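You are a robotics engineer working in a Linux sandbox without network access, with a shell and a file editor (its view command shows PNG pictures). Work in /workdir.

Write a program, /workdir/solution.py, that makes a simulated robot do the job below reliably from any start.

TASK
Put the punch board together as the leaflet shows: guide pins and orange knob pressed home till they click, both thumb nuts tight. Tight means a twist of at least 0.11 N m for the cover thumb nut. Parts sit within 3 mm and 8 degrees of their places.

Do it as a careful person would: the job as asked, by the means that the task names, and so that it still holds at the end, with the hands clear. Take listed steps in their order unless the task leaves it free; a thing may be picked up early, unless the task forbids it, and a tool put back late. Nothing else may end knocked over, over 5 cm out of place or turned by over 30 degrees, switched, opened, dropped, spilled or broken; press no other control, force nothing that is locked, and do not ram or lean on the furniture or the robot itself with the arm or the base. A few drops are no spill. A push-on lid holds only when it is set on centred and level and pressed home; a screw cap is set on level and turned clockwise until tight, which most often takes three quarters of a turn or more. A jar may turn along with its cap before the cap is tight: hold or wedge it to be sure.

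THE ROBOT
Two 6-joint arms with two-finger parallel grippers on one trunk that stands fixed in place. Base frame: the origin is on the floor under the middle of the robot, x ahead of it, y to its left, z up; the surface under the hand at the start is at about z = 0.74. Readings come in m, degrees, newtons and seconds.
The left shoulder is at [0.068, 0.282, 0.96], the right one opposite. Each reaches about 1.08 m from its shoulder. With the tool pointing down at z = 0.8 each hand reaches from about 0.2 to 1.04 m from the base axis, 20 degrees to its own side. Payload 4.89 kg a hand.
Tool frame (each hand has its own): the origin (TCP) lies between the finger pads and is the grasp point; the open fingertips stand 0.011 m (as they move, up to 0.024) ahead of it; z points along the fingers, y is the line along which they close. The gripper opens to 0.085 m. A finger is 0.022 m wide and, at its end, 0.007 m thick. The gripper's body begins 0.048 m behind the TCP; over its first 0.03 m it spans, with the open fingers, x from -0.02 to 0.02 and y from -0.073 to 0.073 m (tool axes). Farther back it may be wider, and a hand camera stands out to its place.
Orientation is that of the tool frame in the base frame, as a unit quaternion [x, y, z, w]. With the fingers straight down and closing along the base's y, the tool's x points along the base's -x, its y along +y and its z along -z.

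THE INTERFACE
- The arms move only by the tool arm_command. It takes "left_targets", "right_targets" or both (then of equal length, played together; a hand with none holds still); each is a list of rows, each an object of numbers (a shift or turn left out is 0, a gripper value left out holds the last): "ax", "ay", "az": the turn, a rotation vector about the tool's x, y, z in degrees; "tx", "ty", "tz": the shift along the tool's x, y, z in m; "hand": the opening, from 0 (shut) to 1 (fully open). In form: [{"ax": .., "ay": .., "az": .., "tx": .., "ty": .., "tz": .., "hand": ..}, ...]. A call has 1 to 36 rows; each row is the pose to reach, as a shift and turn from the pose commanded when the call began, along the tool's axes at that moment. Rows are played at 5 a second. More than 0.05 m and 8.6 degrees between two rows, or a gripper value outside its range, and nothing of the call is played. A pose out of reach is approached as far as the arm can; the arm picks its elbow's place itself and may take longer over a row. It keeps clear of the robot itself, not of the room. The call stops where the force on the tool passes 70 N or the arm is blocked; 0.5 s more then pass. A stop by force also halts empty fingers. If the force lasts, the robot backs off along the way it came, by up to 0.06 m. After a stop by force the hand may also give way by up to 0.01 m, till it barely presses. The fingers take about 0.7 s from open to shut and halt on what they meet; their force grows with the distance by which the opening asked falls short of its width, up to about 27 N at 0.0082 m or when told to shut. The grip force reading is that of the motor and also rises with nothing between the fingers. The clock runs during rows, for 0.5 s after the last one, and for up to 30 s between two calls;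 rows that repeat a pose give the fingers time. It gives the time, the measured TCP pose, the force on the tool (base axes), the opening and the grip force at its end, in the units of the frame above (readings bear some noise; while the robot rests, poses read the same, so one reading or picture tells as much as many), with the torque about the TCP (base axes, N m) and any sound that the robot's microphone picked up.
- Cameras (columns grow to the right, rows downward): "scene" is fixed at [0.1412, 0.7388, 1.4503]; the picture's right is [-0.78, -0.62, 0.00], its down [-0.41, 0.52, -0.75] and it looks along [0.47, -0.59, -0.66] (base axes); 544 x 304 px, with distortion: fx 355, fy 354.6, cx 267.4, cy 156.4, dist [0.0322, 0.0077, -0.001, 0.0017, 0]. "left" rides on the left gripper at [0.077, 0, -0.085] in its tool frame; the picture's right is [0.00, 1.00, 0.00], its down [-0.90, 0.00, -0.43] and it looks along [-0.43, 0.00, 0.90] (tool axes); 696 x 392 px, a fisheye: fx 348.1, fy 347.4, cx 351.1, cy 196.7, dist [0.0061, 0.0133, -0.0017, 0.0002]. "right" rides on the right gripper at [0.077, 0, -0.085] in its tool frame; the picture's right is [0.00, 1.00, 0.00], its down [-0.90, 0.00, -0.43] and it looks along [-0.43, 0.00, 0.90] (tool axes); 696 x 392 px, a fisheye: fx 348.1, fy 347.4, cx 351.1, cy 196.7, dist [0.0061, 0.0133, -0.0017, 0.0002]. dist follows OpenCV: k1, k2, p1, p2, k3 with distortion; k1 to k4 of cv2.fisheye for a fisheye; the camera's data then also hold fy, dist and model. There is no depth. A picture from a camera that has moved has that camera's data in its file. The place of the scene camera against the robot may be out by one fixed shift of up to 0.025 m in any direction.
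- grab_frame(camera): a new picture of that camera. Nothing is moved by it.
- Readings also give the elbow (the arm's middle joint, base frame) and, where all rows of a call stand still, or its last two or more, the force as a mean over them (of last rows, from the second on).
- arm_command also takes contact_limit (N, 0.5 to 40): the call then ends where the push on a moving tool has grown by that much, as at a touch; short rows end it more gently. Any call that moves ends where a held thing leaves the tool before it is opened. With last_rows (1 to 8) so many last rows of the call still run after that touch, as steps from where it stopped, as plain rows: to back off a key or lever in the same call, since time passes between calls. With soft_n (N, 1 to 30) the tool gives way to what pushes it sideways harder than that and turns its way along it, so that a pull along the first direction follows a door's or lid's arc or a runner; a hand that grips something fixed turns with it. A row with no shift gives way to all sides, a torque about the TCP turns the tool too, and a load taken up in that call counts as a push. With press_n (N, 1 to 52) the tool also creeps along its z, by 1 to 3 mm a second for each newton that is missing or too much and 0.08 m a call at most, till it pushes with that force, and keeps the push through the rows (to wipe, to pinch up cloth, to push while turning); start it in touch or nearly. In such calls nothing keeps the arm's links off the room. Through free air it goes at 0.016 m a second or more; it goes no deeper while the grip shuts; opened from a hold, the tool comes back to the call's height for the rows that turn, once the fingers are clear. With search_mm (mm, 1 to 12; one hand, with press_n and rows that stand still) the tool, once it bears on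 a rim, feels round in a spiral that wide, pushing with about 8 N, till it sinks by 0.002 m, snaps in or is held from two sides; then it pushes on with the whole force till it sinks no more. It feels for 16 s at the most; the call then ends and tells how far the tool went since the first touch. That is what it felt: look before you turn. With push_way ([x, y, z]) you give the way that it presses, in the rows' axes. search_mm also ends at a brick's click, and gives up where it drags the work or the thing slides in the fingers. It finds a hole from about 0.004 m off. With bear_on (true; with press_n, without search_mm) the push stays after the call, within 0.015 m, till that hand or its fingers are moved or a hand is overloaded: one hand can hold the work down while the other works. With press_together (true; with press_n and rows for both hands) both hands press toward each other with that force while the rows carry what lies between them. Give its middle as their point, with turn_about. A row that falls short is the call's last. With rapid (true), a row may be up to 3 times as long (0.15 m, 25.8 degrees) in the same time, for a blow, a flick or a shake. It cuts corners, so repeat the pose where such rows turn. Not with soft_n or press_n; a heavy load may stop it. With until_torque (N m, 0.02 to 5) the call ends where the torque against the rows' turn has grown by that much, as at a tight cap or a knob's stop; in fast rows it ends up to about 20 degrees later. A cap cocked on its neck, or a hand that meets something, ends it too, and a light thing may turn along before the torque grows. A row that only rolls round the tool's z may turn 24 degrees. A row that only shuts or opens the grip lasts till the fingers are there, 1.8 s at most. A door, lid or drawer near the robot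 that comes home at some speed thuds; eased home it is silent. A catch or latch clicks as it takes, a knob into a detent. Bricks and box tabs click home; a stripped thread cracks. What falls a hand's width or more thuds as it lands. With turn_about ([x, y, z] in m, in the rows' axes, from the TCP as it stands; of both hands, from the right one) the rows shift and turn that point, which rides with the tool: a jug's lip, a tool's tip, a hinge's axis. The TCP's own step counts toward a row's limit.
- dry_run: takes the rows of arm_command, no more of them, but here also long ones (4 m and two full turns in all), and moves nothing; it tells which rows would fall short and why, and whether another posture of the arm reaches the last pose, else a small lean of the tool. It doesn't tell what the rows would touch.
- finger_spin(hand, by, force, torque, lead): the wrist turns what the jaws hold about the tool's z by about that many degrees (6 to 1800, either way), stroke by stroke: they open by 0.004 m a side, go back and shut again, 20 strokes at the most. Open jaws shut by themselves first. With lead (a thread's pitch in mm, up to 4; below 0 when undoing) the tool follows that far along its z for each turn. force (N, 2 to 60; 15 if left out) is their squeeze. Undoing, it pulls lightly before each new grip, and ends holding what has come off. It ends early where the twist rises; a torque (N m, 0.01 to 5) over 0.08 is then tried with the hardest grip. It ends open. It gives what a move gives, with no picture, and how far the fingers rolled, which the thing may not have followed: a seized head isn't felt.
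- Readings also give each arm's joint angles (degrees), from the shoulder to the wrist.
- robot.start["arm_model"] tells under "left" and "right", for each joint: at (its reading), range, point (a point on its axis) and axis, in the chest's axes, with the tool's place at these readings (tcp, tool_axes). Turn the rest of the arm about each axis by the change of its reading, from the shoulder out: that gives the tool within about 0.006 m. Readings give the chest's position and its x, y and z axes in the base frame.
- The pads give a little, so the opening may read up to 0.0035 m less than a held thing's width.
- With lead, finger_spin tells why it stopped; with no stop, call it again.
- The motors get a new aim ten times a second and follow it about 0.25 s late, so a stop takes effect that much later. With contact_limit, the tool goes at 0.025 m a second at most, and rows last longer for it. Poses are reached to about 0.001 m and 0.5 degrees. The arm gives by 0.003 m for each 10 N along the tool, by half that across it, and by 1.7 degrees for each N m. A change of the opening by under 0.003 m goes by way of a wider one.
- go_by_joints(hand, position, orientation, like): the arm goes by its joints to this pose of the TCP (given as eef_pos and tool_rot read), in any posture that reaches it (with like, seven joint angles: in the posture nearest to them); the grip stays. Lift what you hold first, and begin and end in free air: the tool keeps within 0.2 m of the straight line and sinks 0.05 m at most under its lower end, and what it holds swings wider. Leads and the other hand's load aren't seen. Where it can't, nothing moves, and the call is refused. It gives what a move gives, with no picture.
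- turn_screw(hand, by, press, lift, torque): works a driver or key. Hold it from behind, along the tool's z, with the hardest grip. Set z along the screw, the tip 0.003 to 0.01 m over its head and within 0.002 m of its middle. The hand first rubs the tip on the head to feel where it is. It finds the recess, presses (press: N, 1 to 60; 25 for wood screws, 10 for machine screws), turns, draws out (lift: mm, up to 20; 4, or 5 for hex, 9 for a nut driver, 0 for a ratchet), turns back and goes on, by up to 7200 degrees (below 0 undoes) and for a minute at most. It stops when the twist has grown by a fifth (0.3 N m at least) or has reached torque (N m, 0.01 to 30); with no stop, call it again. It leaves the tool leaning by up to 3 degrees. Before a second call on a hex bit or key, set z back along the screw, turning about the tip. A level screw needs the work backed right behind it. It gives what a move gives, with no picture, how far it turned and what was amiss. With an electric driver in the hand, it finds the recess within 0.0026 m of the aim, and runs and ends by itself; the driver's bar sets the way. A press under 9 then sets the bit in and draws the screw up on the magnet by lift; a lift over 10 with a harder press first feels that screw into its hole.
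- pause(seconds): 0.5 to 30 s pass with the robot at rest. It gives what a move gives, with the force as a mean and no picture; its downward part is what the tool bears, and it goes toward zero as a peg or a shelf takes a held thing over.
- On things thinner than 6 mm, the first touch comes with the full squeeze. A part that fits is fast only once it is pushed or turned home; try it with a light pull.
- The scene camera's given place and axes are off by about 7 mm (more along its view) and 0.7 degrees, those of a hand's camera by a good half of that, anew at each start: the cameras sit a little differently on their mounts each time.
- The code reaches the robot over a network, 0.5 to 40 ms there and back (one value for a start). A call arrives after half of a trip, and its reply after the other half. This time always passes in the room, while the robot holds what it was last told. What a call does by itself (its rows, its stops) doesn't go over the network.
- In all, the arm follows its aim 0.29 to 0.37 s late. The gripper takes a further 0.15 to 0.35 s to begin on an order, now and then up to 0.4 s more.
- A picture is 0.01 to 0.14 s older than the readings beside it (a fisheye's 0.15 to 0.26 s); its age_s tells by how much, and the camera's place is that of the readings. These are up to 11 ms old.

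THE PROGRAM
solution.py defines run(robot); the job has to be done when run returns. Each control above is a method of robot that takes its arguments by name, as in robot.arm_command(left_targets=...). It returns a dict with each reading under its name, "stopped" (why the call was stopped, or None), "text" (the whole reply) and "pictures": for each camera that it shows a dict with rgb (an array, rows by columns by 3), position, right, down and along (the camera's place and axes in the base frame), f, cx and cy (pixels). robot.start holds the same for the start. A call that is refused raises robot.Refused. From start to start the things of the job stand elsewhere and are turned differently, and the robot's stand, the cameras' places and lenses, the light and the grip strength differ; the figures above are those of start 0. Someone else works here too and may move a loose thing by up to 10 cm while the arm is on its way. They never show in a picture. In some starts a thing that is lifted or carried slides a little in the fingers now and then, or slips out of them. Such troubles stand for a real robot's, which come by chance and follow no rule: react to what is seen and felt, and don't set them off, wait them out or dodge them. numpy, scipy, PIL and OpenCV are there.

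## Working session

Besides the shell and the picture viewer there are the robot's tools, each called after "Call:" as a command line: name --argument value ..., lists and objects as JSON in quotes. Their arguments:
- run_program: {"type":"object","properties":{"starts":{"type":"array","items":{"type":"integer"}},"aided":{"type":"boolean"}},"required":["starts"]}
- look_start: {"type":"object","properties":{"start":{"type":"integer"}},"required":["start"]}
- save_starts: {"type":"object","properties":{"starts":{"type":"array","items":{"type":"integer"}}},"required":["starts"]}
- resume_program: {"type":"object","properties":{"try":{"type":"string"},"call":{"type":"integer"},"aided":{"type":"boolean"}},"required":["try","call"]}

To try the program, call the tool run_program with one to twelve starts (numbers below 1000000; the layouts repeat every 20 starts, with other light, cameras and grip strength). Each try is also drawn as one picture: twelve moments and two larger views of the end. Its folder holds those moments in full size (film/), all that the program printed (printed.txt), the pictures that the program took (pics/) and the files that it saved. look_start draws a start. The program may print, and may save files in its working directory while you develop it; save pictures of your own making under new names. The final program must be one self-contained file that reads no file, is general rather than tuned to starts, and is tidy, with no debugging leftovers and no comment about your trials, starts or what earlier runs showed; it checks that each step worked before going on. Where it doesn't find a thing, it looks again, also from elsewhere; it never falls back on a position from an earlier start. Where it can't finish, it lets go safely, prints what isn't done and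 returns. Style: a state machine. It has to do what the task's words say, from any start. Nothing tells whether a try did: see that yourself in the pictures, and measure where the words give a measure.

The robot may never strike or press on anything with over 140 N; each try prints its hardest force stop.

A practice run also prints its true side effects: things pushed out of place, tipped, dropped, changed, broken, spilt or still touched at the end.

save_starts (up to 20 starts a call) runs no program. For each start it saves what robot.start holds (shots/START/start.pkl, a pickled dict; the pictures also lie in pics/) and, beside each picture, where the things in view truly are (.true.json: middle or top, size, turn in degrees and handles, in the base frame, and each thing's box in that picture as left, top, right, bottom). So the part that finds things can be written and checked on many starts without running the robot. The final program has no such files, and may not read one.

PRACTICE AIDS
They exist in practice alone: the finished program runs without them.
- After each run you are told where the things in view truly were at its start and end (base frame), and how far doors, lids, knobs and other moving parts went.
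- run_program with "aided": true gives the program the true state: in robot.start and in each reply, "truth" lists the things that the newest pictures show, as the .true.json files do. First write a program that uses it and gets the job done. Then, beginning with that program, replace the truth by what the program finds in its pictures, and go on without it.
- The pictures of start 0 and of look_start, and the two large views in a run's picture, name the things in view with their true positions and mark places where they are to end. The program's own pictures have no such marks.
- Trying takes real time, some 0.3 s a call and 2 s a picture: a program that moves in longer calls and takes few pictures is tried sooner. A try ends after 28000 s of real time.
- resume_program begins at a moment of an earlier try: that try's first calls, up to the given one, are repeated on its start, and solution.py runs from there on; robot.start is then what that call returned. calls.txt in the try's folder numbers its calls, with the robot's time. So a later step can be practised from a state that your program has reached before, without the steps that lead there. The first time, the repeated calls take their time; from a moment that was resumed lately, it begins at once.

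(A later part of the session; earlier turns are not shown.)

```bash
cd /workdir && wc -l src/*.py && cat src/a_geometry.py src/b_shapes.py
```

```text
  255 src/a_geometry.py
  114 src/b_shapes.py
  123 src/c_fit.py
   69 src/c_relief.py
  118 src/d_arm.py
  142 src/e_parts.py
   83 src/f_cell.py
  137 src/g_find.py
  102 src/h_plan.py
  206 src/i_job.py
 1349 total
from collections import namedtuple
from functools import cache, cached_property
from itertools import product

import cv2
import numpy as np
from scipy import ndimage
from scipy.spatial import cKDTree
from scipy.spatial.transform import Rotation

# ---------------------------------------------------------------- geometry
# Lengths are in mm, angles in degrees, poses are 4 x 4 matrices.

UP = np.array([0.0, 0.0, 1.0])


def shift(x=0.0, y=0.0, z=0.0):
    pose = np.eye(4)
    pose[:3, 3] = x, y, z
    return pose


def turn(x=0.0, y=0.0, z=0.0):
    pose = np.eye(4)
    pose[:3, :3] = cv2.Rodrigues(np.radians([x, y, z]))[0]
    return pose


def inv(pose):
    out = np.eye(4)
    out[:3, :3] = pose[:3, :3].T
    out[:3, 3] = -pose[:3, :3].T @ pose[:3, 3]
    return out


def apply(pose, points):
    return np.asarray(points, float) @ pose[:3, :3].T + pose[:3, 3]


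def placed(pose, position):
    out = pose.copy()
    out[:3, 3] = position
    return out


def nudge(step):
    return shift(*step[:3]) @ turn(*step[3:6])


def turn_of(pose):
    return Rotation.from_matrix(pose[:3, :3]).as_rotvec(degrees=True)


def gap(a, b):
    """The distance and the angle between two poses."""
    return np.linalg.norm(a[:3, 3] - b[:3, 3]), np.linalg.norm(turn_of(inv(a) @ b))


def unit(vectors):
    return vectors / (np.linalg.norm(vectors, axis=-1, keepdims=True) + 1e-12)


def angle(a, b):
    return np.degrees(np.arccos(np.clip(unit(a) @ unit(b), -1, 1)))


def heading(vector):
    return np.degrees(np.arctan2(vector[1], vector[0]))


def wrap(degrees):
    return (degrees + 180) % 360 - 180


def swing(a, b):
    """The shortest turn that brings direction a to direction b."""
    return turn(*unit(np.cross(a, b)) * angle(a, b))


class View:
    """A picture, with the pose and the lens of its camera."""

    def __init__(self, picture, camera):
        self.rgb, self.given = picture["rgb"], camera
        self.lens = np.array([picture["f"], picture.get("fy", picture["f"]), picture["cx"], picture["cy"]])
        self.dist = np.array(picture["dist"], float)
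        self.blind = np.zeros(self.rgb.shape[:2], np.uint8)
        self.correct(np.zeros(10))

    def correct(self, mount):
        """Takes over a calibration: shift, turn, focal length, centre and distortion."""
        self.pose = self.given @ nudge(mount)
        self.eye = self.pose[:3, 3]
        self.focal = self.lens[:2] * (1 + mount[6] / 100)
        self.centre = self.lens[2:] + mount[7:9]
        self.k = self.dist[:4] + [mount[9] / 100, 0, 0, 0]

    def stretch(self, theta):
        t, k = theta * theta, self.k
        return 1 + t * (k[0] + t * (k[1] + t * (k[2] + t * k[3])))

    def project(self, points):
        q = (points - self.eye) @ self.pose[:3, :3]
        r = np.hypot(q[..., 0], q[..., 1]) + 1e-9
        theta = np.arctan2(r, q[..., 2])
        return q[..., :2] * (theta * self.stretch(theta) / r)[..., None] * self.focal + self.centre

    def rays(self, pixels):
        m = (pixels - self.centre) / self.focal
        bent = theta = np.hypot(m[..., 0], m[..., 1]) + 1e-9
        for _ in range(8):
            theta = bent / self.stretch(theta)
        q = np.concatenate([m * (np.sin(theta) / bent)[..., None], np.cos(theta)[..., None]], -1)
        return q @ self.pose[:3, :3].T

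    def on_level(self, pixels, z):
        rays = self.rays(pixels)
        return self.eye + rays * ((z - self.eye[2]) / np.minimum(rays[..., 2], -1e-3))[..., None]

    def mask(self, shape, pose, border):
        """Marks the part of the picture that a shape covers as blind."""
        for corners in shape.corners:
            points = np.array([k * corners[:, None] + (1 - k) * corners for k in (0.25, 0.5)]).reshape(-1, 3)
            hull = cv2.convexHull(np.round(self.project(apply(pose, points))).astype(np.int32))
            cv2.fillConvexPoly(self.blind, hull, 1)
            cv2.polylines(self.blind, [hull], True, 1, border)

    def shows(self, pixels, border=4):
        rows, columns = self.blind.shape
        u, v = pixels[..., 0], pixels[..., 1]
        inside = (u > border) & (u < columns - 1 - border) & (v > border) & (v < rows - 1 - border)
        return inside & (self.blind[np.where(inside, v, 0).astype(int), np.where(inside, u, 0).astype(int)] == 0)

    @cached_property
    def grey(self):
        """The colour of the table, which shows the camera's colour cast."""
        colours = self.rgb[::6, ::6][self.blind[::6, ::6] == 0].astype(float)
        warmth = (colours[:, 0] + 8) / (colours[:, 2] + 8)
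        return np.percentile(colours[warmth < 1.15 * np.percentile(warmth, 40)], 75, axis=0)

    def sample(self, pixels):
        pixels = pixels.astype(np.float32)
        return cv2.remap(self.rgb, pixels[..., 0], pixels[..., 1], cv2.INTER_CUBIC,
                         borderMode=cv2.BORDER_REPLICATE).astype(np.float32)


STEP, LIGHT_LINE, DARK_LINE = 0, 1, -1


class Shape:
    """A thing's form: convex solids, and points along the edges that a picture shows of it."""

    def __init__(self, spacing=1.5):
        self.spacing = spacing
        self.points, self.tangents = np.zeros((0, 3)), np.zeros((0, 3))
        self.kinds, self.ids = np.zeros(0, int), np.zeros(0, int)
        self.planes, self.starts = np.zeros((0, 4)), []
        self.corners, self.rods = [], []

    def add(self, points, tangents, kind):
        self.ids = np.append(self.ids, [len(self.points)] * len(points))
        self.kinds = np.append(self.kinds, [kind] * len(points))
        self.points = np.vstack([self.points, points])
        self.tangents = np.vstack([self.tangents, np.broadcast_to(tangents, points.shape)])
        return self

    def spread(self, length, least=2):
        count = max(least, int(length / self.spacing + 0.618))
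        return (np.arange(count) + 0.5) / count

    def line(self, a, b, kind=STEP):
        a, b = np.array(a, float), np.array(b, float)
        return self.add(a + np.outer(self.spread(np.linalg.norm(b - a)), b - a), unit(b - a), kind)

    def outline(self, polygon, z):
        for a, b in zip(polygon, polygon[1:] + polygon[:1]):
            self.line((*a, z), (*b, z))
        return self

    def ring(self, x, y, z, radius, kind=STEP):
        a = 2 * np.pi * self.spread(2 * np.pi * radius, 16)
        c, s = np.cos(a), np.sin(a)
        return self.add(np.c_[x + radius * c, y + radius * s, z + 0 * a], np.c_[-s, c, 0 * a], kind)

    def solid(self, polygon, low, high):
        """An upright prism over a convex, anticlockwise polygon."""
        p = np.array(polygon, float)
        normals = unit((np.roll(p, -1, 0) - p) @ [[0, -1], [1, 0]])
        sides = np.c_[normals, np.zeros(len(p)), (normals * p).sum(1)]
        self.starts.append(len(self.planes))
        self.planes = np.vstack([self.planes, sides, [0, 0, 1, high], [0, 0, -1, -low]])
        self.corners.append(np.array([(*xy, z) for xy in p for z in (low, high)]))
        return self

    def frame(self, polygon, low, high):
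        for xy in polygon:
            self.line((*xy, low), (*xy, high))
        return self.outline(polygon, low).outline(polygon, high)

    def prism(self, polygon, low, high):
        return self.solid(polygon, low, high).frame(polygon, low, high)

    def rod(self, x, y, radius, low, high, rims=True):
        a = np.arange(12) * np.pi / 6
        self.rods.append((x, y, radius, low + (high - low) * self.spread(high - low)))
        if rims:
            self.ring(x, y, low, radius).ring(x, y, high, radius)
        return self.solid(np.c_[x + radius * np.cos(a), y + radius * np.sin(a)], low, high)

    def hides(self, points, eye, margin=-0.05):
        """Which of the points lie behind the solids, seen from the eye."""
        room = self.planes[:, 3] + margin - points @ self.planes[:, :3].T
        rate = (eye - points) @ self.planes[:, :3].T + 1e-9
        enter = np.maximum.reduceat(np.where(rate < 0, room / rate, 0), self.starts, 1)
        leave = np.minimum.reduceat(np.where(rate > 0, room / rate, 1), self.starts, 1)
        return (enter < leave).any(1)

    def distances(self, points):
        """About how far each point is from each solid; below 0 inside."""
        return np.maximum.reduceat(points @ self.planes[:, :3].T - self.planes[:, 3], self.starts, 1)

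    @cached_property
    def skin(self):
        sides = [(x + radius * np.cos(a), y + radius * np.sin(a), z)
                 for x, y, radius, heights in self.rods for z in heights[::2] for a in np.arange(6) * np.pi / 3]
        return np.vstack([self.points, *self.corners, *sides])

    @cached_property
    def middle(self):
        return (self.skin.min(0) + self.skin.max(0)) / 2

    @cached_property
    def radius(self):
        return np.linalg.norm(self.skin - self.middle, axis=1).max()

    def edges(self, eye):
        """The edge points in sight of the eye, with their tangents, kinds and edge numbers."""
        parts = [(self.points, self.tangents, self.kinds, self.ids)]
        for x, y, radius, heights in self.rods:
            towards = np.arctan2(eye[1] - y, eye[0] - x)
            half = np.arccos(min(1.0, radius / (np.hypot(eye[0] - x, eye[1] - y) + 1e-9)))
            for a in (towards - half, towards + half) if half > 0.8 else ():
                foot = np.array([x + radius * np.cos(a), y + radius * np.sin(a), 0])
                n = len(heights)
                parts.append((foot + np.outer(heights, UP), np.tile(UP, (n, 1)),
                              np.full(n, STEP), np.full(n, -len(parts))))
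        parts = [np.concatenate(column) for column in zip(*parts)]
        seen = ~self.hides(parts[0], eye)
        return [column[seen] for column in parts]


def box(x0, x1, y0, y1):
    return [(x0, y0), (x1, y0), (x1, y1), (x0, y1)]


# ---------------------------------------------------------------- the things of the job

TABLE = 740.0
DOWN = turn(y=180)
CAMERA = shift(77, 0, -85) @ turn(y=-25.5) @ turn(z=90)


def base_shape():
    plate, pocket = box(-129.8, 129.8, -93.9, 93.9), box(-25, 25, 18.9, 68.9)
    s = Shape(3).solid(plate, 0, 4.6).frame(plate, 0, 10).outline(pocket, 10).outline(pocket, 4.6)
    for side in (box(-129.8, -25, -93.9, 93.9), box(25, 129.8, -93.9, 93.9),
                 box(-26, 26, -93.9, 18.9), box(-26, 26, 68.9, 93.9)):
        s.solid(side, 0, 10)
    for x in (-50, 50):
        s.rod(x, 55, 3, 10, 62, False).ring(x, 55, 10, 3).ring(x, 55, 64, 1.4)
    for x in (-117, 117):
        s.rod(x, 55, 3, 10, 16, False).ring(x, 55, 10, 3)
    for x in -25.4 * np.arange(1, 5):
        s.line((x, -64, 10), (x, 13, 10), LIGHT_LINE).ring(x, -71.1, 10, 3.9, LIGHT_LINE)
    s.line((8, 12, 10), (94, -74, 10), DARK_LINE).line((-129, 16, 10), (129, 16, 10))
    return s.prism(box(102.2, 121.8, 73.2, 92.8), 10, 32).ring(112, 83, 32, 7.2)


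def die_shape():
    plate, block = box(-23.9, 23.9, -23.9, 23.9), box(-23.9, 23.9, -2, 23.9)
    s = Shape().solid(plate, 0, 4.9).solid(block, 0, 14.8)
    s.outline(plate, 0.5).outline(box(-23.9, 23.9, -23.9, -2), 4.9).outline(block, 14.8)
    for side in (-1, 1):
        for y, low, high in ((-23.9, 0.5, 4.9), (-2, 4.9, 14.8), (23.9, 0.5, 14.8)):
            s.line((23.9 * side, y, low), (23.9 * side, y, high))
        s.ring(13 * side, 10.9, 14.8, 3.5).line((0, -17.3, 4.9), (14.2 * side, -2, 4.9))
    return s


def punch_shape():
    s = Shape().prism(box(-22, 22, -10.6, 11), 19.1, 29).prism(box(-15, 15, -27.8, -10.6), 19.1, 29)
    s.prism([(0, -26.8), (12.9, -13.4), (-12.9, -13.4)], 0, 19.1).rod(0, -14.9, 5, 29, 35.4)
    return s.ring(-13, 0, 29, 3.7).ring(13, 0, 29, 3.7)


def cover_shape():
    s = Shape(2).prism(box(-62, 62, -25.9, 25.9), 30, 33.3).ring(0, -4.9, 33.3, 16.7)
    s.prism(box(-38, 38, 23, 25.9), 0.9, 30).prism(box(-38, 38, -25.9, -23), 0.9, 30)
    for x in (-50, 50):
        s.prism(box(x - 11.7, x + 11.7, -1.7, 21.7), 0, 30).ring(x, 10, 33.3, 4.55)
    return s


def fence_shape():
    return Shape(2).prism(box(-51.3, 51.3, -12.8, 12.8), 0, 9.7).ring(-28.5, 0, 9.7, 4.05).ring(38.5, 0, 9.7, 3.85)


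def pin_shape():
    return Shape().rod(0, 0, 3, 2, 35.5, False).ring(0, 0, 0, 1.4).ring(0, 0, 37.5, 1.4)


def spring_shape():
    return Shape(1).rod(0, 0, 5.8, 0.3, 13.5).ring(0, 0, 0.3, 4.5).ring(0, 0, 13.5, 4.5)


def nut_shape():
    s = Shape().rod(0, 0, 9, 0, 3).rod(0, 0, 11, 3, 13).ring(0, 0, 14, 10)
    return s.ring(0, 0, 0, 3.3).ring(0, 0, 14, 3.3)


def knob_shape():
    return Shape().rod(0, 0, 15, 0, 21.4).rod(0, 0, 13.1, 21.4, 25, False).ring(0, 0, 25, 13.1).ring(0, 0, 0, 5.4)


def stylus_shape():
    s = Shape(2).rod(0, 0, 6, 0, 72, False).rod(0, 0, 1.1, 92, 103, False)
    return s.ring(0, 0, 0, 6).ring(0, 0, 91, 3).ring(0, 0, 105, 2.2)


def leaflet_shape():
    s = Shape(6).solid(box(-210, 210, -4, 300), -4, 0).solid(box(-210, 210, 75, 225), -130, 0)
    s.outline(box(-210, 210, 0, 300), 0)
    for y in (8, 95, 182, 269):
        s.line((-201.5, y, 0), (201.5, y, 0), DARK_LINE)
    for x, low in ((-201.5, 8), (-100.7, 8), (0, 95), (100.7, 95), (201.5, 8)):
        s.line((x, low, 0), (x, 269, 0), DARK_LINE)
    return s


def board_shape(stands=(), blocks=()):
    s = Shape(4).prism(box(-130, 130, -120, 120), 0, 6)
    s.spacing = 1.5
    for x, y, half, top, bore in stands:
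        s.prism(box(x - half, x + half, y - half, y + half), 6, top).ring(x, y, top, bore)
    for outline, top in blocks:
        s.prism(outline, 6, top)
    return s


def fingertips(width):
    """How far the fingertips stand ahead of the TCP."""
    return np.sqrt(57.15 ** 2 - (width / 2 - 5.7) ** 2) - 32.8


@cache
def hand_shape(width, whole=True):
    """The fingers at an opening and, if whole, the gripper's body, the camera and the wrist too."""
    s, y, tip = Shape(5), width / 2, fingertips(width)
    for half, inner, outer, low, high in ((11, y, y + 7.5, tip - 38, tip), (7.5, y + 7, y + 14, tip - 42, tip - 7),
                                          (19.5, y, y + 32, tip - 58, tip - 42),
                                          (19.5, 0.6 * y, min(73, y + 48), -60, tip - 55)):
        s.prism(box(-half, half, inner, outer), low, high).prism(box(-half, half, -outer, -inner), low, high)
    if whole:
        s.spacing = 15
        s.prism(box(-20, 20, -73, 73), -78, -48).prism(box(-38, 38, -60, 60), -145, -78)
        s.prism(box(30, 100, -24, 24), -125, -72).rod(0, 0, 48, -300, -145)
    return s
```

```bash
cd /workdir && cat src/c_fit.py src/c_relief.py src/d_arm.py
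```

```text
# ---------------------------------------------------------------- fitting shapes to pictures

class Trace:
    """The edges of a shape as a view should show them, and where the view does show them."""

    def __init__(self, view, shape, pose, others=()):
        points, tangents, kinds, ids = shape.edges(apply(inv(pose), view.eye))
        world = apply(pose, points)
        pixels = view.project(world)
        along = view.project(world + 0.1 * tangents @ pose[:3, :3].T) - pixels
        length = np.linalg.norm(along, axis=1) * np.linalg.norm(world - view.eye, axis=1) / view.focal[0] / 0.1
        keep = view.shows(pixels) & (length > 0.15)
        for other in others:
            back = inv(other.pose)
            keep &= ~other.shape.hides(apply(back, world), apply(back, view.eye), -0.6)
        self.view, self.share = view, length[keep].sum() / (length.sum() + 1e-9)
        self.points, self.kinds, self.ids, self.pixels = points[keep], kinds[keep], ids[keep], pixels[keep]
        self.length = np.minimum(length[keep], 1)
        self.along = unit(along[keep])
        self.normals = self.along @ [[0, 1], [-1, 0]]

    def crowded(self):
        """Where two edges run so close that the picture can't tell them apart."""
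        i, j = cKDTree(self.pixels).query_pairs(5.0, output_type="ndarray").T
        apart = np.abs(((self.pixels[i] - self.pixels[j]) * self.normals[i]).sum(1))
        parallel = np.abs((self.normals[i] * self.normals[j]).sum(1)) > 0.9
        pair = (self.ids[i] != self.ids[j]) & parallel & (apart < 2.5)
        return np.isin(np.arange(len(self.pixels)), np.r_[i[pair], j[pair]])

    def response(self, profile):
        step = np.linalg.norm(profile[:, 5:-1] + profile[:, 4:-2] - profile[:, 2:-4] - profile[:, 1:-5], axis=2) / 3
        grey = profile.mean(2)
        ridge = (2 * grey[:, 3:-3] - grey[:, :-6] - grey[:, 6:]) * self.kinds[:, None]
        return np.where(self.kinds[:, None] == STEP, step, ridge)

    def search(self, reach):
        """Looks across each edge, up to reach pixels either way, for the best step or line."""
        offsets = np.arange(-np.ceil(reach) - 2, np.ceil(reach) + 2.1, 0.5)
        across = self.pixels[:, None] + offsets[:, None] * self.normals[:, None]
        profile = sum(self.view.sample(across + s * self.along[:, None]) for s in (-1.2, 0, 1.2)) / 3
        response, light = self.response(profile), self.response(255 * (profile / 255) ** 2.2)
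        before, here, after = light[:, :-2], light[:, 1:-1], light[:, 2:]
        offsets = offsets[4:-4]
        contrast = np.maximum(response[:, 1:-1], 0) / (2.0 + 0.025 * profile[:, 4:-4].mean(2))
        quality = (here >= before) * (here > after) * contrast ** 2 / (1 + contrast ** 2)
        best = np.argmax(quality * (1 + 0.1 * np.log1p(contrast)) * np.exp(-0.7 * (offsets / reach) ** 2), 1)
        at = np.arange(len(best)), best
        bend = np.minimum(before[at] - 2 * here[at] + after[at], -1e-6)
        self.offset = offsets[best] + 0.5 * np.clip(0.5 * (before[at] - after[at]) / bend, -0.5, 0.5)
        self.found = self.pixels + self.offset[:, None] * self.normals
        self.quality = quality[at]
        self.worth = self.length * np.where(self.crowded(), 0.25, 1)
        return self

    def misses(self, pose):
        return ((self.view.project(apply(pose, self.points)) - self.found) * self.normals).sum(1)


def traces_of(shape, pose, views, reach, others=()):
    traces = [Trace(view, shape, pose, others) for view in views]
    return [trace.search(reach) for trace in traces if len(trace.points) > 5]


def agreement(traces):
    """The share of the edges, 0 to 1, that the pictures show just where they should be."""
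    hits = sum((t.worth * t.quality * np.exp(-0.5 * (t.offset / 0.8) ** 2)).sum() for t in traces)
    return hits / (sum(t.worth.sum() for t in traces) + 3)


def solve(misses, values, spreads, traces, scale):
    """Robust least squares; each value is drawn towards 0 according to its spread."""
    weights = np.concatenate([trace.worth * trace.quality for trace in traces])
    for _ in range(3):
        now = misses(values)
        slopes = np.array([misses(values + 1e-3 * e) - now for e in np.eye(len(values))]) / 1e-3
        weighted = slopes * weights / (1 + (now / scale) ** 2) ** 2
        pull = 1 / np.square(spreads)
        values = values - np.linalg.solve(weighted @ slopes.T + np.diag(pull), weighted @ now + pull * values)
    return values


def fit(shape, pose, views, spreads=(5, 5, 5, 5, 5, 5), reaches=(6, 4, 2.5, 1.5), others=(), pivot=None):
    """Moves a shape about a pivot till its edges lie on those in the views. Gives its pose and the agreement."""
    pivot = shift(*apply(pose, shape.middle)) if pivot is None else pivot
    values, inner = np.zeros(6), inv(pivot) @ pose

    def misses(trial):
        moved = pivot @ nudge(trial) @ inner
        return np.concatenate([trace.misses(moved) for trace in traces])

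    for reach in reaches:
        traces = traces_of(shape, pose, views, reach, others)
        if not traces:
            return pose, 0.0
        values = solve(misses, values, spreads, traces, 0.6 * reach)
        pose = pivot @ nudge(values) @ inner
    return pose, agreement(traces_of(shape, pose, views, 2, others))


def best_fit(shape, guesses, views, *how, **more):
    return max((fit(shape, pose, views, *how, **more) for pose in guesses), key=lambda f: f[1], default=(None, 0.0))


def calibrate(shape, pose, views, mount):
    """Fits a camera's mount and lens along with the pose of a level shape. Gives both and the agreement."""
    values = np.r_[np.zeros(6), mount]
    spreads = np.array([9, 9, 0.05, 0.01, 0.01, 5, 3, 3, 7, 0.6, 0.6, 0.6, 0.3, 1, 1, 0.2])

    def adopt(trial):
        for view in views:
            view.correct(trial[6:])
        return pose @ nudge(trial)

    def misses(trial):
        moved = adopt(trial)
        return np.concatenate([trace.misses(moved) for trace in traces])

    for reach in (12, 12, 8, 6, 4, 2.5, 1.5, 1.5):
        traces = traces_of(shape, adopt(values), views, reach)
        values = solve(misses, values, spreads, traces, 0.6 * reach)
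    return adopt(values), values[6:], agreement(traces)


# ---------------------------------------------------------------- searching the table

def edge_field(image):
    """The edges of an image, each as a vector at twice the edge's angle; soft shadows are left out."""
    image = cv2.GaussianBlur(image, (0, 0), 0.7)
    down, across = np.gradient(image, axis=(0, 1))
    field = np.stack([(across * across - down * down).sum(2), -2 * (across * down).sum(2)], -1)
    contrast = np.sqrt(np.linalg.norm(field, axis=2)) / (0.5 + 0.008 * image.mean(2))
    contrast = np.maximum(contrast - cv2.GaussianBlur(contrast, (0, 0), 2.5), 0) ** 2
    return (unit(field) * (contrast / (1 + contrast))[..., None]).astype(np.float32)


class Relief:
    """The edges that some views show, laid on levels above a patch of the table."""

    def __init__(self, views, low, high, cell, ground=None):
        self.cell, self.levels, self.layers = cell, {}, []
        self.grid = np.moveaxis(np.mgrid[low[0]:high[0]:cell, low[1]:high[1]:cell], 0, -1).astype(np.float32)
        heights = ground(self.grid) if ground else np.full(self.grid.shape[:2], TABLE)
        self.ground = cv2.GaussianBlur(heights.astype(np.float32), (0, 0), 10 / cell)
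        for view in views:
            height = view.eye[2] - TABLE
            first = np.maximum(view.eye[:2] - 1.3 * height, np.subtract(low, 40)).round()
            last = np.minimum(view.eye[:2] + 1.3 * height, np.add(high, 40))
            if min(last - first) < 20:
                continue
            x, y = np.mgrid[first[0]:last[0], first[1]:last[1]]
            floor = np.stack([x, y, 0 * x + TABLE], -1)
            pixels = view.project(floor)
            weight = view.shows(pixels) * 1e4 * height ** 4 / np.square(floor - view.eye).sum(2) ** 3
            layer = np.dstack([edge_field(view.sample(pixels)), np.ones(x.shape)]) * weight[..., None]
            self.layers.append((view.eye, first, cv2.GaussianBlur(layer.astype(np.float32), (0, 0), 0.6 * cell)))

    def level(self, z):
        if z not in self.levels:
            total = np.zeros(self.ground.shape + (3,), np.float32)
            for eye, first, layer in self.layers:
                scale = (eye[2] - TABLE) / (eye[2] - self.ground - z)
                row, column = (np.float32(eye[i] - first[i] + (self.grid[..., i] - eye[i]) * scale) for i in (0, 1))
                total += cv2.remap(layer, column, row, cv2.INTER_LINEAR)
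            self.levels[z] = [np.pad(total[..., i] / (total[..., 2] + 0.003), 64) for i in (0, 1)]
        return self.levels[z]

    def scores(self, points, tangents):
        rows, columns = self.ground.shape
        total = np.zeros((rows, columns), np.float32)
        for (x, y, z), (a, b, _) in zip(points, tangents):
            i, j = 64 + round(x / self.cell), 64 + round(y / self.cell)
            for field, factor in zip(self.level(5 * round(z / 5)), (a * a - b * b, 2 * a * b)):
                cv2.scaleAdd(field[i:i + rows, j:j + columns], factor, total, total)
        return total / np.square(tangents[:, :2]).sum()

    def search(self, shape, rest, count, span=360):
        """The likeliest poses of a shape that lies as rest says, placed anywhere and turned within span."""
        points, tangents = shape.edges(apply(inv(rest), [0, 0, 600]))[:2]
        points, tangents = apply(rest, points), tangents @ rest[:3, :3].T
        flat = np.flatnonzero((np.abs(tangents[:, 2]) < 0.9) & (points[:, 2] < 90))
        flat = flat[np.linspace(0, len(flat) - 1, min(len(flat), 90)).astype(int)]
        steps = 1 + int(np.radians(span) * np.linalg.norm(points[flat, :2], axis=1).mean() / self.cell / 2)
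        best, yaws = np.zeros(self.ground.shape, np.float32), np.zeros(self.ground.shape, np.float32)
        for yaw in (np.arange(steps) / steps - 0.5) * span:
            scores = self.scores(apply(turn(z=yaw), points[flat]), apply(turn(z=yaw), tangents[flat]))
            yaws[scores > best] = yaw
            best = np.maximum(best, scores)
        peaks = np.argwhere((best == ndimage.maximum_filter(best, 9)) & (best > 0.05))
        peaks = sorted(map(tuple, peaks), key=lambda peak: -best[peak])[:count]
        return [shift(*self.grid[p], self.ground[p]) @ turn(z=yaws[p]) @ rest for p in peaks]


# ---------------------------------------------------------------- an arm

FULL_STRETCH = 812.0
POSE_SCATTER = np.diag(np.square([0.45, 0.45, 0.45, 0.12, 0.12, 0.12]))


class Arm:
    """One arm with its gripper and its camera."""

    def __init__(self, robot, side):
        self.robot, self.side = robot, side
        self.sign = 1 if side == "left" else -1
        self.shoulder = 1000 * (np.array(robot.start["arm_model"][side]["point"][0]) + robot.start["chest position"])
        self.home = shift(430, 480 * self.sign, 980) @ DOWN
        self.mount = np.zeros(10)
        self.note(robot.start)
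        self.opening = self.width

    def note(self, reply):
        self.tool = shift(*np.array(reply[self.side + "_eef_pos"]) * 1000)
        self.tool[:3, :3] = Rotation.from_quat(reply[self.side + "_tool_rot"]).as_matrix()
        self.aim, self.doubt = self.tool, 4 * POSE_SCATTER
        self.width = 1000 * reply[self.side + "_width"]
        self.force = np.array(reply.get(self.side + "_mean force", reply[self.side + "_force"]))
        devnote(self, reply)  #DEV
        return reply

    def posture(self, tool):
        """How far the arm must stretch for a pose, its pan, its wrist's roll and its wrist's joints."""
        wrist = apply(tool, [0, 0, -242])
        out = wrist - self.shoulder
        pan = heading(out) + self.sign * np.degrees(np.arcsin(134 / max(134, np.hypot(*out[:2]))))
        across = turn(z=pan)[:3, 1]
        ahead = unit(np.cross(tool[:3, 2], across))
        inner = wrist - 100 * ahead
        outer = inner + self.sign * 134 * across
        roll = np.degrees(np.arctan2(-ahead @ tool[:3, 1], -ahead @ tool[:3, 0]))
        return np.linalg.norm(outer - self.shoulder), pan, roll, np.array([inner, outer])

    def reaches(self, tool, spare=0.0):
        stretch, _, roll, joints = self.posture(tool)
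        ahead = np.hypot(*(joints[1] - self.shoulder)[:2])
        return stretch < FULL_STRETCH - spare and ahead > 190 and abs(roll) < 168 and joints[0, 2] > TABLE + 85

    def drawn_in(self, tool):
        """The pose, shifted towards the shoulder as far as it is out of reach."""
        beyond = max(0.0, self.posture(tool)[0] - FULL_STRETCH + 3)
        return shift(*1.1 * beyond * unit((self.shoulder - tool[:3, 3])[:2])) @ tool

    def lean_and_yaw(self, tool):
        """A pose's turn as a lean and a yaw, counted so that the wrist never has to pass its stop."""
        lean = swing(-UP, tool[:3, 2])
        _, pan, roll, _ = self.posture(tool)
        yaw = heading(-(inv(lean) @ tool)[:3, 0])
        return np.r_[turn_of(lean)[:2], pan + roll + wrap(yaw - pan - roll)]

    def path(self, goals, step):
        """Poses about step mm apart on straight lines through the goals; long steps ease in and out."""
        poses = [self.aim]
        for goal in goals:
            a, b = (np.r_[pose[:3, 3], self.lean_and_yaw(pose)] for pose in (poses[-1], goal))
            count = int(max(np.linalg.norm((b - a)[:3]) / step, np.linalg.norm((b - a)[3:]) / 7)) + 1
            strides = np.r_[0.4, np.ones(count - 1), 0.5, 0.2] if step > 5 else np.ones(count)
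            between = a + np.outer(np.cumsum(strides) / strides.sum(), b - a)
            poses += [shift(*v[:3]) @ turn(v[3], v[4]) @ turn(z=v[5]) @ DOWN for v in between]
        return poses[1:]

    def follow(self, step, aim, doubt):
        """Rows count from the commanded pose, which the readings show only roughly: this keeps track of it."""
        back = inv(step)
        carry = np.kron(np.eye(2), back[:3, :3])
        carry[:3, 3:] = np.radians(np.cross(back[:3, 3], back[:3, :3].T).T)
        doubt = carry @ doubt @ carry.T + 0.02 * POSE_SCATTER
        miss = inv(aim @ step) @ self.tool
        miss = np.r_[miss[:3, 3], turn_of(miss)]
        weight = np.linalg.inv(doubt + POSE_SCATTER)
        if miss @ weight @ miss < 60:
            self.aim, self.doubt = aim @ step @ nudge(doubt @ weight @ miss), doubt - doubt @ weight @ doubt
        else: log('   aim lost', miss)  #DEV

    def play(self, poses, width=None, **options):
        self.opening = self.opening if width is None else float(np.clip(width, 0, 85))
        for chunk in np.array_split(poses, (len(poses) + 35) // 36):
            aim, doubt, rows = self.aim, self.doubt, []
            for step in inv(aim) @ chunk:
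                row = dict(zip(("tx", "ty", "tz", "ax", "ay", "az"), np.r_[step[:3, 3] / 1000, turn_of(step)].tolist()))
                rows.append(row if width is None else dict(row, hand=self.opening / 85))
            reply = self.note(self.robot.arm_command(**{self.side + "_targets": rows}, **options))
            if reply["stopped"]:
                break
            if "press_n" not in options:
                self.follow(step, aim, doubt)
        return reply

    def move(self, *goals, step=42, rest=1, width=None, **options):
        """Goes through the goals in straight lines, step mm a row, and rests for some rows."""
        poses = self.path(goals, step) or [self.aim]
        return self.play(poses + poses[-1:] * rest, width, **options)

    def grip(self, width):
        return self.move(rest=2, width=width)

    def view(self, picture=None):
        picture = picture or self.robot.grab_frame(camera=self.side)["pictures"][self.side]
        view = View(picture, self.tool @ CAMERA)
        view.side, view.tool = self.side, self.tool
        view.correct(self.mount)
        view.mask(hand_shape(round(self.width), False), self.tool, 5 if self.mount.any() else 35)
        devview(self, view)  #DEV
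        return view


def viewpoint(target, distance, yaw, pitch=0.0, roll=0.0):
    """The tool pose that shows the target a little above the middle of the picture, clear of the fingers."""
    tool = turn(z=yaw) @ turn(y=-pitch) @ turn(x=roll) @ DOWN
    return placed(tool, target - apply(tool @ CAMERA @ turn(x=8), [0, 0, distance]))
```

```bash
cd /workdir && cat src/e_parts.py src/f_cell.py src/g_find.py
```

```text
# ---------------------------------------------------------------- the parts

PIN_STANDS = [(-45, -70, 8.8, 18, 3.8), (-95, -70, 8.8, 18, 3.8)]
STYLUS_STAND = (95, 85, 11.8, 28, 7.2)
PUNCH_REST = (box(-94.7, -56.3, -65.7, -42), 24.7)

GREY = ((-0.12, -0.25, -3), (0.15, 0.2, 2))
CREAM = ((-0.12, -0.05, -0.7), (0.18, 0.35, 2))
BRASS = ((-0.1, 0.18, -3), (0.33, 1.2, 2))
ORANGE = ((0.15, 0.45, -3), (0.7, 1.6, 2))
BROWN = ((0.12, 0.05, -3), (0.9, 0.7, 0))

UPRIGHT, ON_FRONT, ON_BACK, UPSIDE_DOWN = np.eye(4), turn(x=90), turn(x=-90), turn(x=180)


class Thing:
    """Something on the table. Its pose is None as long as it hasn't been found."""

    def __init__(self, name, shape, pose=None):
        self.name, self.shape, self.pose = name, shape, pose

    @property
    def middle(self):
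        return apply(self.pose, self.shape.middle)


class Part(Thing):
    """A part of the punch board. Its seat is its place on the base, or on the part that is its host."""

    rests = (UPRIGHT,)      # how it lies as a rule
    fallen = ()             # how else it can lie
    doubles = ()            # turns after which it looks much the same
    tints = GREY            # the least and the most that its tint can be
    grips = ()              # where to hold it: x, y, lowest z, highest z, the way the fingers close, the width
    floor = 1.5             # the fingertips must stay above this height of the part
    slack = 0.0             # it may be let go so far above its seat
    stroke = 0.0            # it meets what guides it so far above its seat
    round = reversible = False

    def __init__(self, name, seat, host=None):
        super().__init__(name, self.shape)
        self.seat, self.host = seat, host
        self.arm = self.in_hand = None
        self.done, self.tries = False, 0

    def resting(self, rest):
        """The part's pose when it lies that way on level ground, with its middle over the origin."""
        return shift(*-apply(rest, self.shape.middle)[:2], -apply(rest, self.shape.skin)[:, 2].min()) @ rest

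    def turned(self, pose, by):
        return pose @ shift(*self.shape.middle) @ by @ shift(*-self.shape.middle)

    def equals(self, pose):
        """All the poses that come to the same as this one."""
        if not self.round:
            return [pose]
        poses = [pose, self.turned(pose, UPSIDE_DOWN)] if self.reversible else [pose]
        poses = [p for p in poses if p[2, 2] > -0.4] or poses
        return [p @ turn(z=heading(p[2, :2]) + yaw) for p in poses for yaw in range(0, 360, 15)]


class Die(Part):
    shape, floor, stroke = die_shape(), 6.8, 5.4
    fallen = (UPSIDE_DOWN, ON_BACK, turn(y=90), turn(y=-90))
    grips = ((0, 11, 5, 14.8, 90, 26), (0, 9, 0, 14.8, 0, 48))


class Pin(Part):
    shape, floor, slack, stroke = pin_shape(), 18, 9, 13.5
    round = reversible = True
    rests, fallen = (ON_FRONT,), (UPRIGHT,)
    grips = ((0, 0, 12, 35.5, 90, 6),)


class Spring(Part):
    shape, slack, stroke = spring_shape(), 11, 24
    round = reversible = True
    rests = (UPRIGHT, ON_FRONT)
    grips = ((0, 0, 0.5, 13.5, 90, 11.6),)


class Punch(Part):
    shape, floor, stroke = punch_shape(), 14, 10
    rests = (turn(x=-36.3), UPRIGHT)
    fallen = (turn(x=-163), ON_FRONT, ON_BACK, turn(y=65), turn(y=-65))
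    grips = ((0, -1, 19.1, 29, 0, 44), (0, -8.4, 19.1, 29, 90, 38.8))


class Fence(Part):
    shape, stroke = fence_shape(), 54
    fallen, doubles = (ON_FRONT,), (turn(z=180),)
    grips = ((5, 0, 0, 9.7, 90, 25.6),)


class InchFence(Fence):
    tints = CREAM


class CentimetreFence(Fence):
    tints = ORANGE


class Cover(Part):
    shape, floor, stroke = cover_shape(), 12, 44
    fallen, doubles = (UPSIDE_DOWN, ON_FRONT, ON_BACK), (turn(z=180),)
    grips = ((0, 0, 14, 33, 90, 51.8),)


class Nut(Part):
    shape, tints, floor, stroke, round = nut_shape(), BRASS, 2.5, 10.7, True
    rests, doubles = (UPRIGHT, ON_FRONT), (UPSIDE_DOWN,)
    grips = ((0, 0, 3, 13, 90, 22),)


class Knob(Part):
    shape, tints, floor, stroke, round = knob_shape(), ORANGE, 11.5, 9.8, True
    rests, doubles = (UPRIGHT, ON_FRONT), (UPSIDE_DOWN,)
    grips = ((0, 0, 0, 21.4, 90, 30),)


class Stylus(Part):
    shape, tints, floor, slack, stroke, round = stylus_shape(), BROWN, 48, 20, 22, True
    rests = (ON_FRONT,)
    grips = ((0, 0, 30, 72, 90, 12),)


def leaflet_parts():
    """The parts in the leaflet's order."""
    die = Die("die block", shift(0, 44, 4.6))
    punch = Punch("notch punch", shift(0, 11, 9.8), die)
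    return [die,
            Pin("left guide pin", shift(-13, 11, 1.3), die), Pin("right guide pin", shift(13, 11, 1.3), die),
            Spring("left spring", shift(-13, 11, 14.9), die), Spring("right spring", shift(13, 11, 14.9), die),
            punch,
            InchFence("inch fence", shift(-78.5, 55, 10) @ turn(z=180)),
            CentimetreFence("centimetre fence", shift(78.5, 55, 10)),
            Cover("head cover", shift(0, 45, 20)),
            Nut("left thumb nut", shift(-50, 55, 53.3)), Nut("right thumb nut", shift(50, 55, 53.3)),
            Knob("orange knob", shift(0, -14.9, 29), punch),
            Stylus("stylus", shift(112, 83, 10))]


# ---------------------------------------------------------------- moving about the table

CRUISE = TABLE + 170


class Cell:
    """The two arms, and what is known of the things on the table."""

    def __init__(self, robot):
        self.robot = robot
        self.arms = [Arm(robot, "left"), Arm(robot, "right")]
        self.base = Thing("base", base_shape())
        self.leaflet = Thing("leaflet", leaflet_shape())
        self.boards = [Thing("board with the pins", board_shape(PIN_STANDS)),
                       Thing("board with the stylus", board_shape([STYLUS_STAND], [PUNCH_REST]))]
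        self.parts = leaflet_parts()
        self.held = None

    def things(self, *but):
        everything = [self.base, self.leaflet, *self.boards, *self.parts]
        return [thing for thing in everything if thing.pose is not None and thing not in (self.held, *but)]

    def ground(self, points, margin=0.0):
        """The height of the table, the board or the base under each point."""
        heights = np.full(points.shape[:-1], TABLE)
        for thing, half, top in [(board, (130, 120), 6) for board in self.boards] + [(self.base, (130, 94), 10)]:
            if thing.pose is not None:
                local = (points[..., :2] - thing.pose[:2, 3]) @ thing.pose[:2, :2]
                heights[(np.abs(local) - margin < half).all(-1)] = TABLE + top
        return heights

    def clearances(self, arm, tool, width, *but):
        """How much room the hand, the wrist and what the hand holds have towards each solid near them."""
        bodies = [(hand_shape(round(width)), tool)]
        if self.held and self.held.arm is arm:
            bodies.append((self.held.shape, tool @ self.held.in_hand))
        room, joints = [], arm.posture(tool)[3]
        for shape, pose in bodies:
            room.append([apply(pose, shape.skin)[:, 2].min() - TABLE])
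            for thing in self.things(*but):
                there = inv(pose) @ thing.pose
                if shape.distances(apply(there, [thing.shape.middle])).min() < thing.shape.radius + 40:
                    room.append(thing.shape.distances(apply(inv(there), shape.skin)).min(0))
                    room.append(shape.distances(apply(there, thing.shape.skin)).min(0))
        room.append([thing.shape.distances(apply(inv(thing.pose), joints)).min() - 70 for thing in self.things(*but)])
        return np.concatenate(room)

    def travel(self, arm, goal, width=None):
        """Takes the hand to a pose in free air, over and round what is in the way. The other arm makes room."""
        for other in self.arms:
            if other is not arm and goal is not arm.home and gap(other.tool, other.home)[0] > 20:
                self.travel(other, other.home)

        def above(pose, farthest=np.inf):
            x, y, z = pose[:3, 3]
            return arm.drawn_in(placed(pose, (min(x, farthest), y, max(z, CRUISE))))

        def room(route):
            widest = max(arm.width, width or 0)
            return min(min(self.clearances(arm, pose, widest).min(), 30 if arm.reaches(pose, -4) else 5)
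                       for pose in arm.path(route, 25)[2:])

        routes = [[goal], [above(arm.aim), above(goal), goal],
                  [above(arm.aim), above(arm.aim, 650), above(goal, 650), above(goal), goal]]
        routes = [[b for a, b in zip([arm.aim] + route, route) if b is goal or gap(a, b)[0] > 1 < gap(b, goal)[0]]
                  for route in routes]
        route = next((route for route in routes if room(route) > 25), None) or max(routes, key=room)
        return arm.move(*route, rest=2, width=width)

    def look(self, arm, target, distance, yaw, pitch=0.0, roll=0.0):
        """A view of the target; yaw counts from the arm's own way to it. The hand leans as its reach demands."""
        way = heading(target - arm.shoulder)
        for farther in (0, 40, 90, 150):
            for lean in (0, 6, -6, 12, -12, 18, -20, 24, 32, 40):
                about = shift(*target) @ turn(z=way)
                tool = about @ turn(y=-lean) @ viewpoint(np.zeros(3), distance + farther, yaw, pitch, roll)
                width = None if self.held and self.held.arm is arm else 85
                if arm.reaches(tool, 15) and self.clearances(arm, tool, width or arm.width).min() > 28:
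                    self.travel(arm, tool, width)
                    return [arm.view()]
        return []


# ---------------------------------------------------------------- finding things

LEVEL = (5, 5, 0.01, 0.01, 0.01, 5)
LOOSE = (5, 5, 5, 12, 12, 12)
SEEN = 0.48


def best_views(views, point, count):
    """The views that show a point from nearest and most from above."""
    showing = [view for view in views if view.shows(view.project(point), 15)]
    return sorted(showing, key=lambda view: np.square(view.eye - point).sum() / (view.eye - point)[2])[:count]


def tint(shape, pose, views):
    """A shape's colour against the table's: the logs of red / green, of green / blue and of the brightness."""
    inside = apply(pose, np.vstack([k * c + (1 - k) * c.mean(0) for c in shape.corners for k in (0.35, 0.7)]))
    colours = [np.zeros(3)]
    for view in views:
        pixels = view.project(inside)
        colours.append(np.log((view.sample(pixels[None])[0][view.shows(pixels)] + 8) / (view.grey + 8)))
    red, green, blue = np.vstack(colours).mean(0)
    return np.array([red - green, green - blue, green])


class Finder(Cell):
    """Finds the things in views of the table."""

    def find_base(self, views):
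        guesses = Relief(views, (400, -400), (1100, 400), 3).search(self.base.shape, UPRIGHT, 1)
        self.base.pose = guesses[0] if guesses else None

    def find_leaflet(self, views):
        shape, (x, y) = self.leaflet.shape, self.base.pose[:2, 3]
        relief = Relief(views, (x + 80, y - 300), (x + 400, y + 300), 4)
        for guess in relief.search(shape, shift(z=5) @ turn(z=-90) @ turn(x=60), 3, 80):
            near = best_views(views, guess[:3, 3], 6)
            pose = fit(shape, guess, near, LEVEL)[0]
            pose, score = best_fit(shape, [pose @ shift(x=along) for along in range(-96, 97, 8)], near, LEVEL, (8, 4, 2))
            log('leaflet', pose, score)  #DEV
            if score > 0.4:
                self.leaflet.pose = pose
                for view in views:
                    view.mask(shape, pose, 1)
                return

    def find_board(self, board, views):
        guesses = Relief(views, (400, -700), (1100, 700), 4).search(board_shape(), UPRIGHT, 3, 180)
        fits = [best_fit(board.shape, (pose, pose @ turn(z=180)), best_views(views, pose[:3, 3], 6), LEVEL)
                for pose in guesses]
        pose, score = max(fits, key=lambda f: f[1], default=(None, 0.0))
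        log(board.name, pose, score)  #DEV
        if score > 0.58:
            board.pose = pose

    def lies_free(self, part, pose):
        """Whether the part could lie there: on the ground, and not within something else."""
        middle, skin = apply(pose, [part.shape.middle]), apply(pose, part.shape.skin)
        return (-7 < (skin[:, 2] - self.ground(skin)).min() < 12 and
                all(thing.shape.distances(apply(inv(thing.pose), middle)).min() > (4 if thing in self.parts else 1.5)
                    for thing in self.things(part)))

    def around(self, part, point, distance=90):
        """The things that may hide a part."""
        return [thing for thing in self.things(part, self.leaflet)
                if thing.shape.distances(apply(inv(thing.pose), [point])).min() < distance]

    def recognise(self, part, pose, views):
        """The pose near this one that fits the views best, and how well; 0 if the colour is another."""
        middle = apply(pose, part.shape.middle)
        others = self.around(part, middle, 40)
        pose, score = best_fit(part.shape, [pose] + [part.turned(pose, by) for by in part.doubles], views, LOOSE, others=others)
        if score > 0.25:
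            steps = np.vstack([np.diag([0, 0, 4, 14, 14, 0])[2:5] * way for way in (1, -1)] + [np.zeros(6)])
            guesses = [shift(*middle) @ nudge(step) @ shift(*-middle) @ pose for step in steps]
            pose, score = best_fit(part.shape, guesses, views, LOOSE, others=others)
            pose, score = best_fit(part.shape, [pose] + [part.turned(pose, by) for by in part.doubles], views, LOOSE, others=others)
        colour = tint(part.shape, pose, views)
        log('   rec', part.name, pose, score, colour, np.array([fit(part.shape, part.turned(pose, by), views, LOOSE, others=others)[1] for by in part.doubles]))  #DEV
        return pose, score * np.all((part.tints[0] < colour) & (colour < part.tints[1]))

    def find_in_stand(self, part, views):
        for board, stands, kind in zip(self.boards, (PIN_STANDS, [STYLUS_STAND]), (Pin, Stylus)):
            for stand in stands if isinstance(part, kind) and board.pose is not None else ():
                pose = board.pose @ shift(*stand[:2], 6)
                if all(gap(pose, other.pose)[0] > 10 for other in self.things(part)):
                    pose, score = fit(part.shape, pose, best_views(views, pose[:3, 3], 5), (1, 1, 0.3, 2, 2, 1), (4, 2.5, 1.5), [board], pose)
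                    log('   stand', part.name, pose, score)  #DEV
                    if score > 0.3:
                        return pose
        return None

    def find_lying(self, part, views, relief):
        best, best_score = None, SEEN
        for rests in (part.rests, part.fallen):
            fits = []
            for rest in rests:
                guesses = relief.search(part.shape, part.resting(rest), 60, 0 if part.round and rest is UPRIGHT else 360)
                for pose in [pose for pose in guesses if self.lies_free(part, pose)][:5]:
                    near = best_views(views, apply(pose, part.shape.middle), 4)
                    fits.append((*fit(part.shape, pose, near, LOOSE), near))
            for pose, score, near in sorted(fits, key=lambda f: -f[1])[:4]:
                if score > best_score - 0.15:
                    pose, score = self.recognise(part, pose, near)
                    if score > best_score and self.lies_free(part, pose):
                        best, best_score = pose, score
            if best_score > 0.65:
                break
        log('found', part.name, best, best_score)  #DEV
        return best

    def find_parts(self, parts, views, low=(0, -780), high=(1180, 780)):
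        front = min(thing.pose[0, 3] for thing in self.things(self.leaflet, *self.parts)) - 210
        relief = Relief(views, (max(low[0], front), low[1]), high, 1.5, self.ground)
        for part in parts:
            part.pose = None
        for part in parts:
            part.pose = self.find_in_stand(part, views)
        for part in sorted(parts, key=lambda part: -part.shape.radius):
            if part.pose is None:
                part.pose = self.find_lying(part, views, relief)

    def settled(self, part, pose, score, views):
        """The pose, laid flat on the ground if the views agree with that."""
        middle = apply(pose, part.shape.middle)
        for rest in part.rests + part.fallen:
            spun = pose @ turn(z=heading(pose[2, :2]) - 90) if part.round else pose
            up = spun[:3, :3] @ rest[2, :3]
            if angle(up, UP) < 12:
                flat = shift(*middle) @ swing(up, UP) @ shift(*-middle) @ spun
                flat = shift(z=self.ground(middle[None])[0] - apply(flat, part.shape.skin)[:, 2].min()) @ flat
                flat, flat_score = fit(part.shape, flat, views, LEVEL, (3, 1.5), self.around(part, middle, 40))
                log('   settled', flat, flat_score)  #DEV
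                if flat_score > score - 0.06:
                    return flat
        return pose
```

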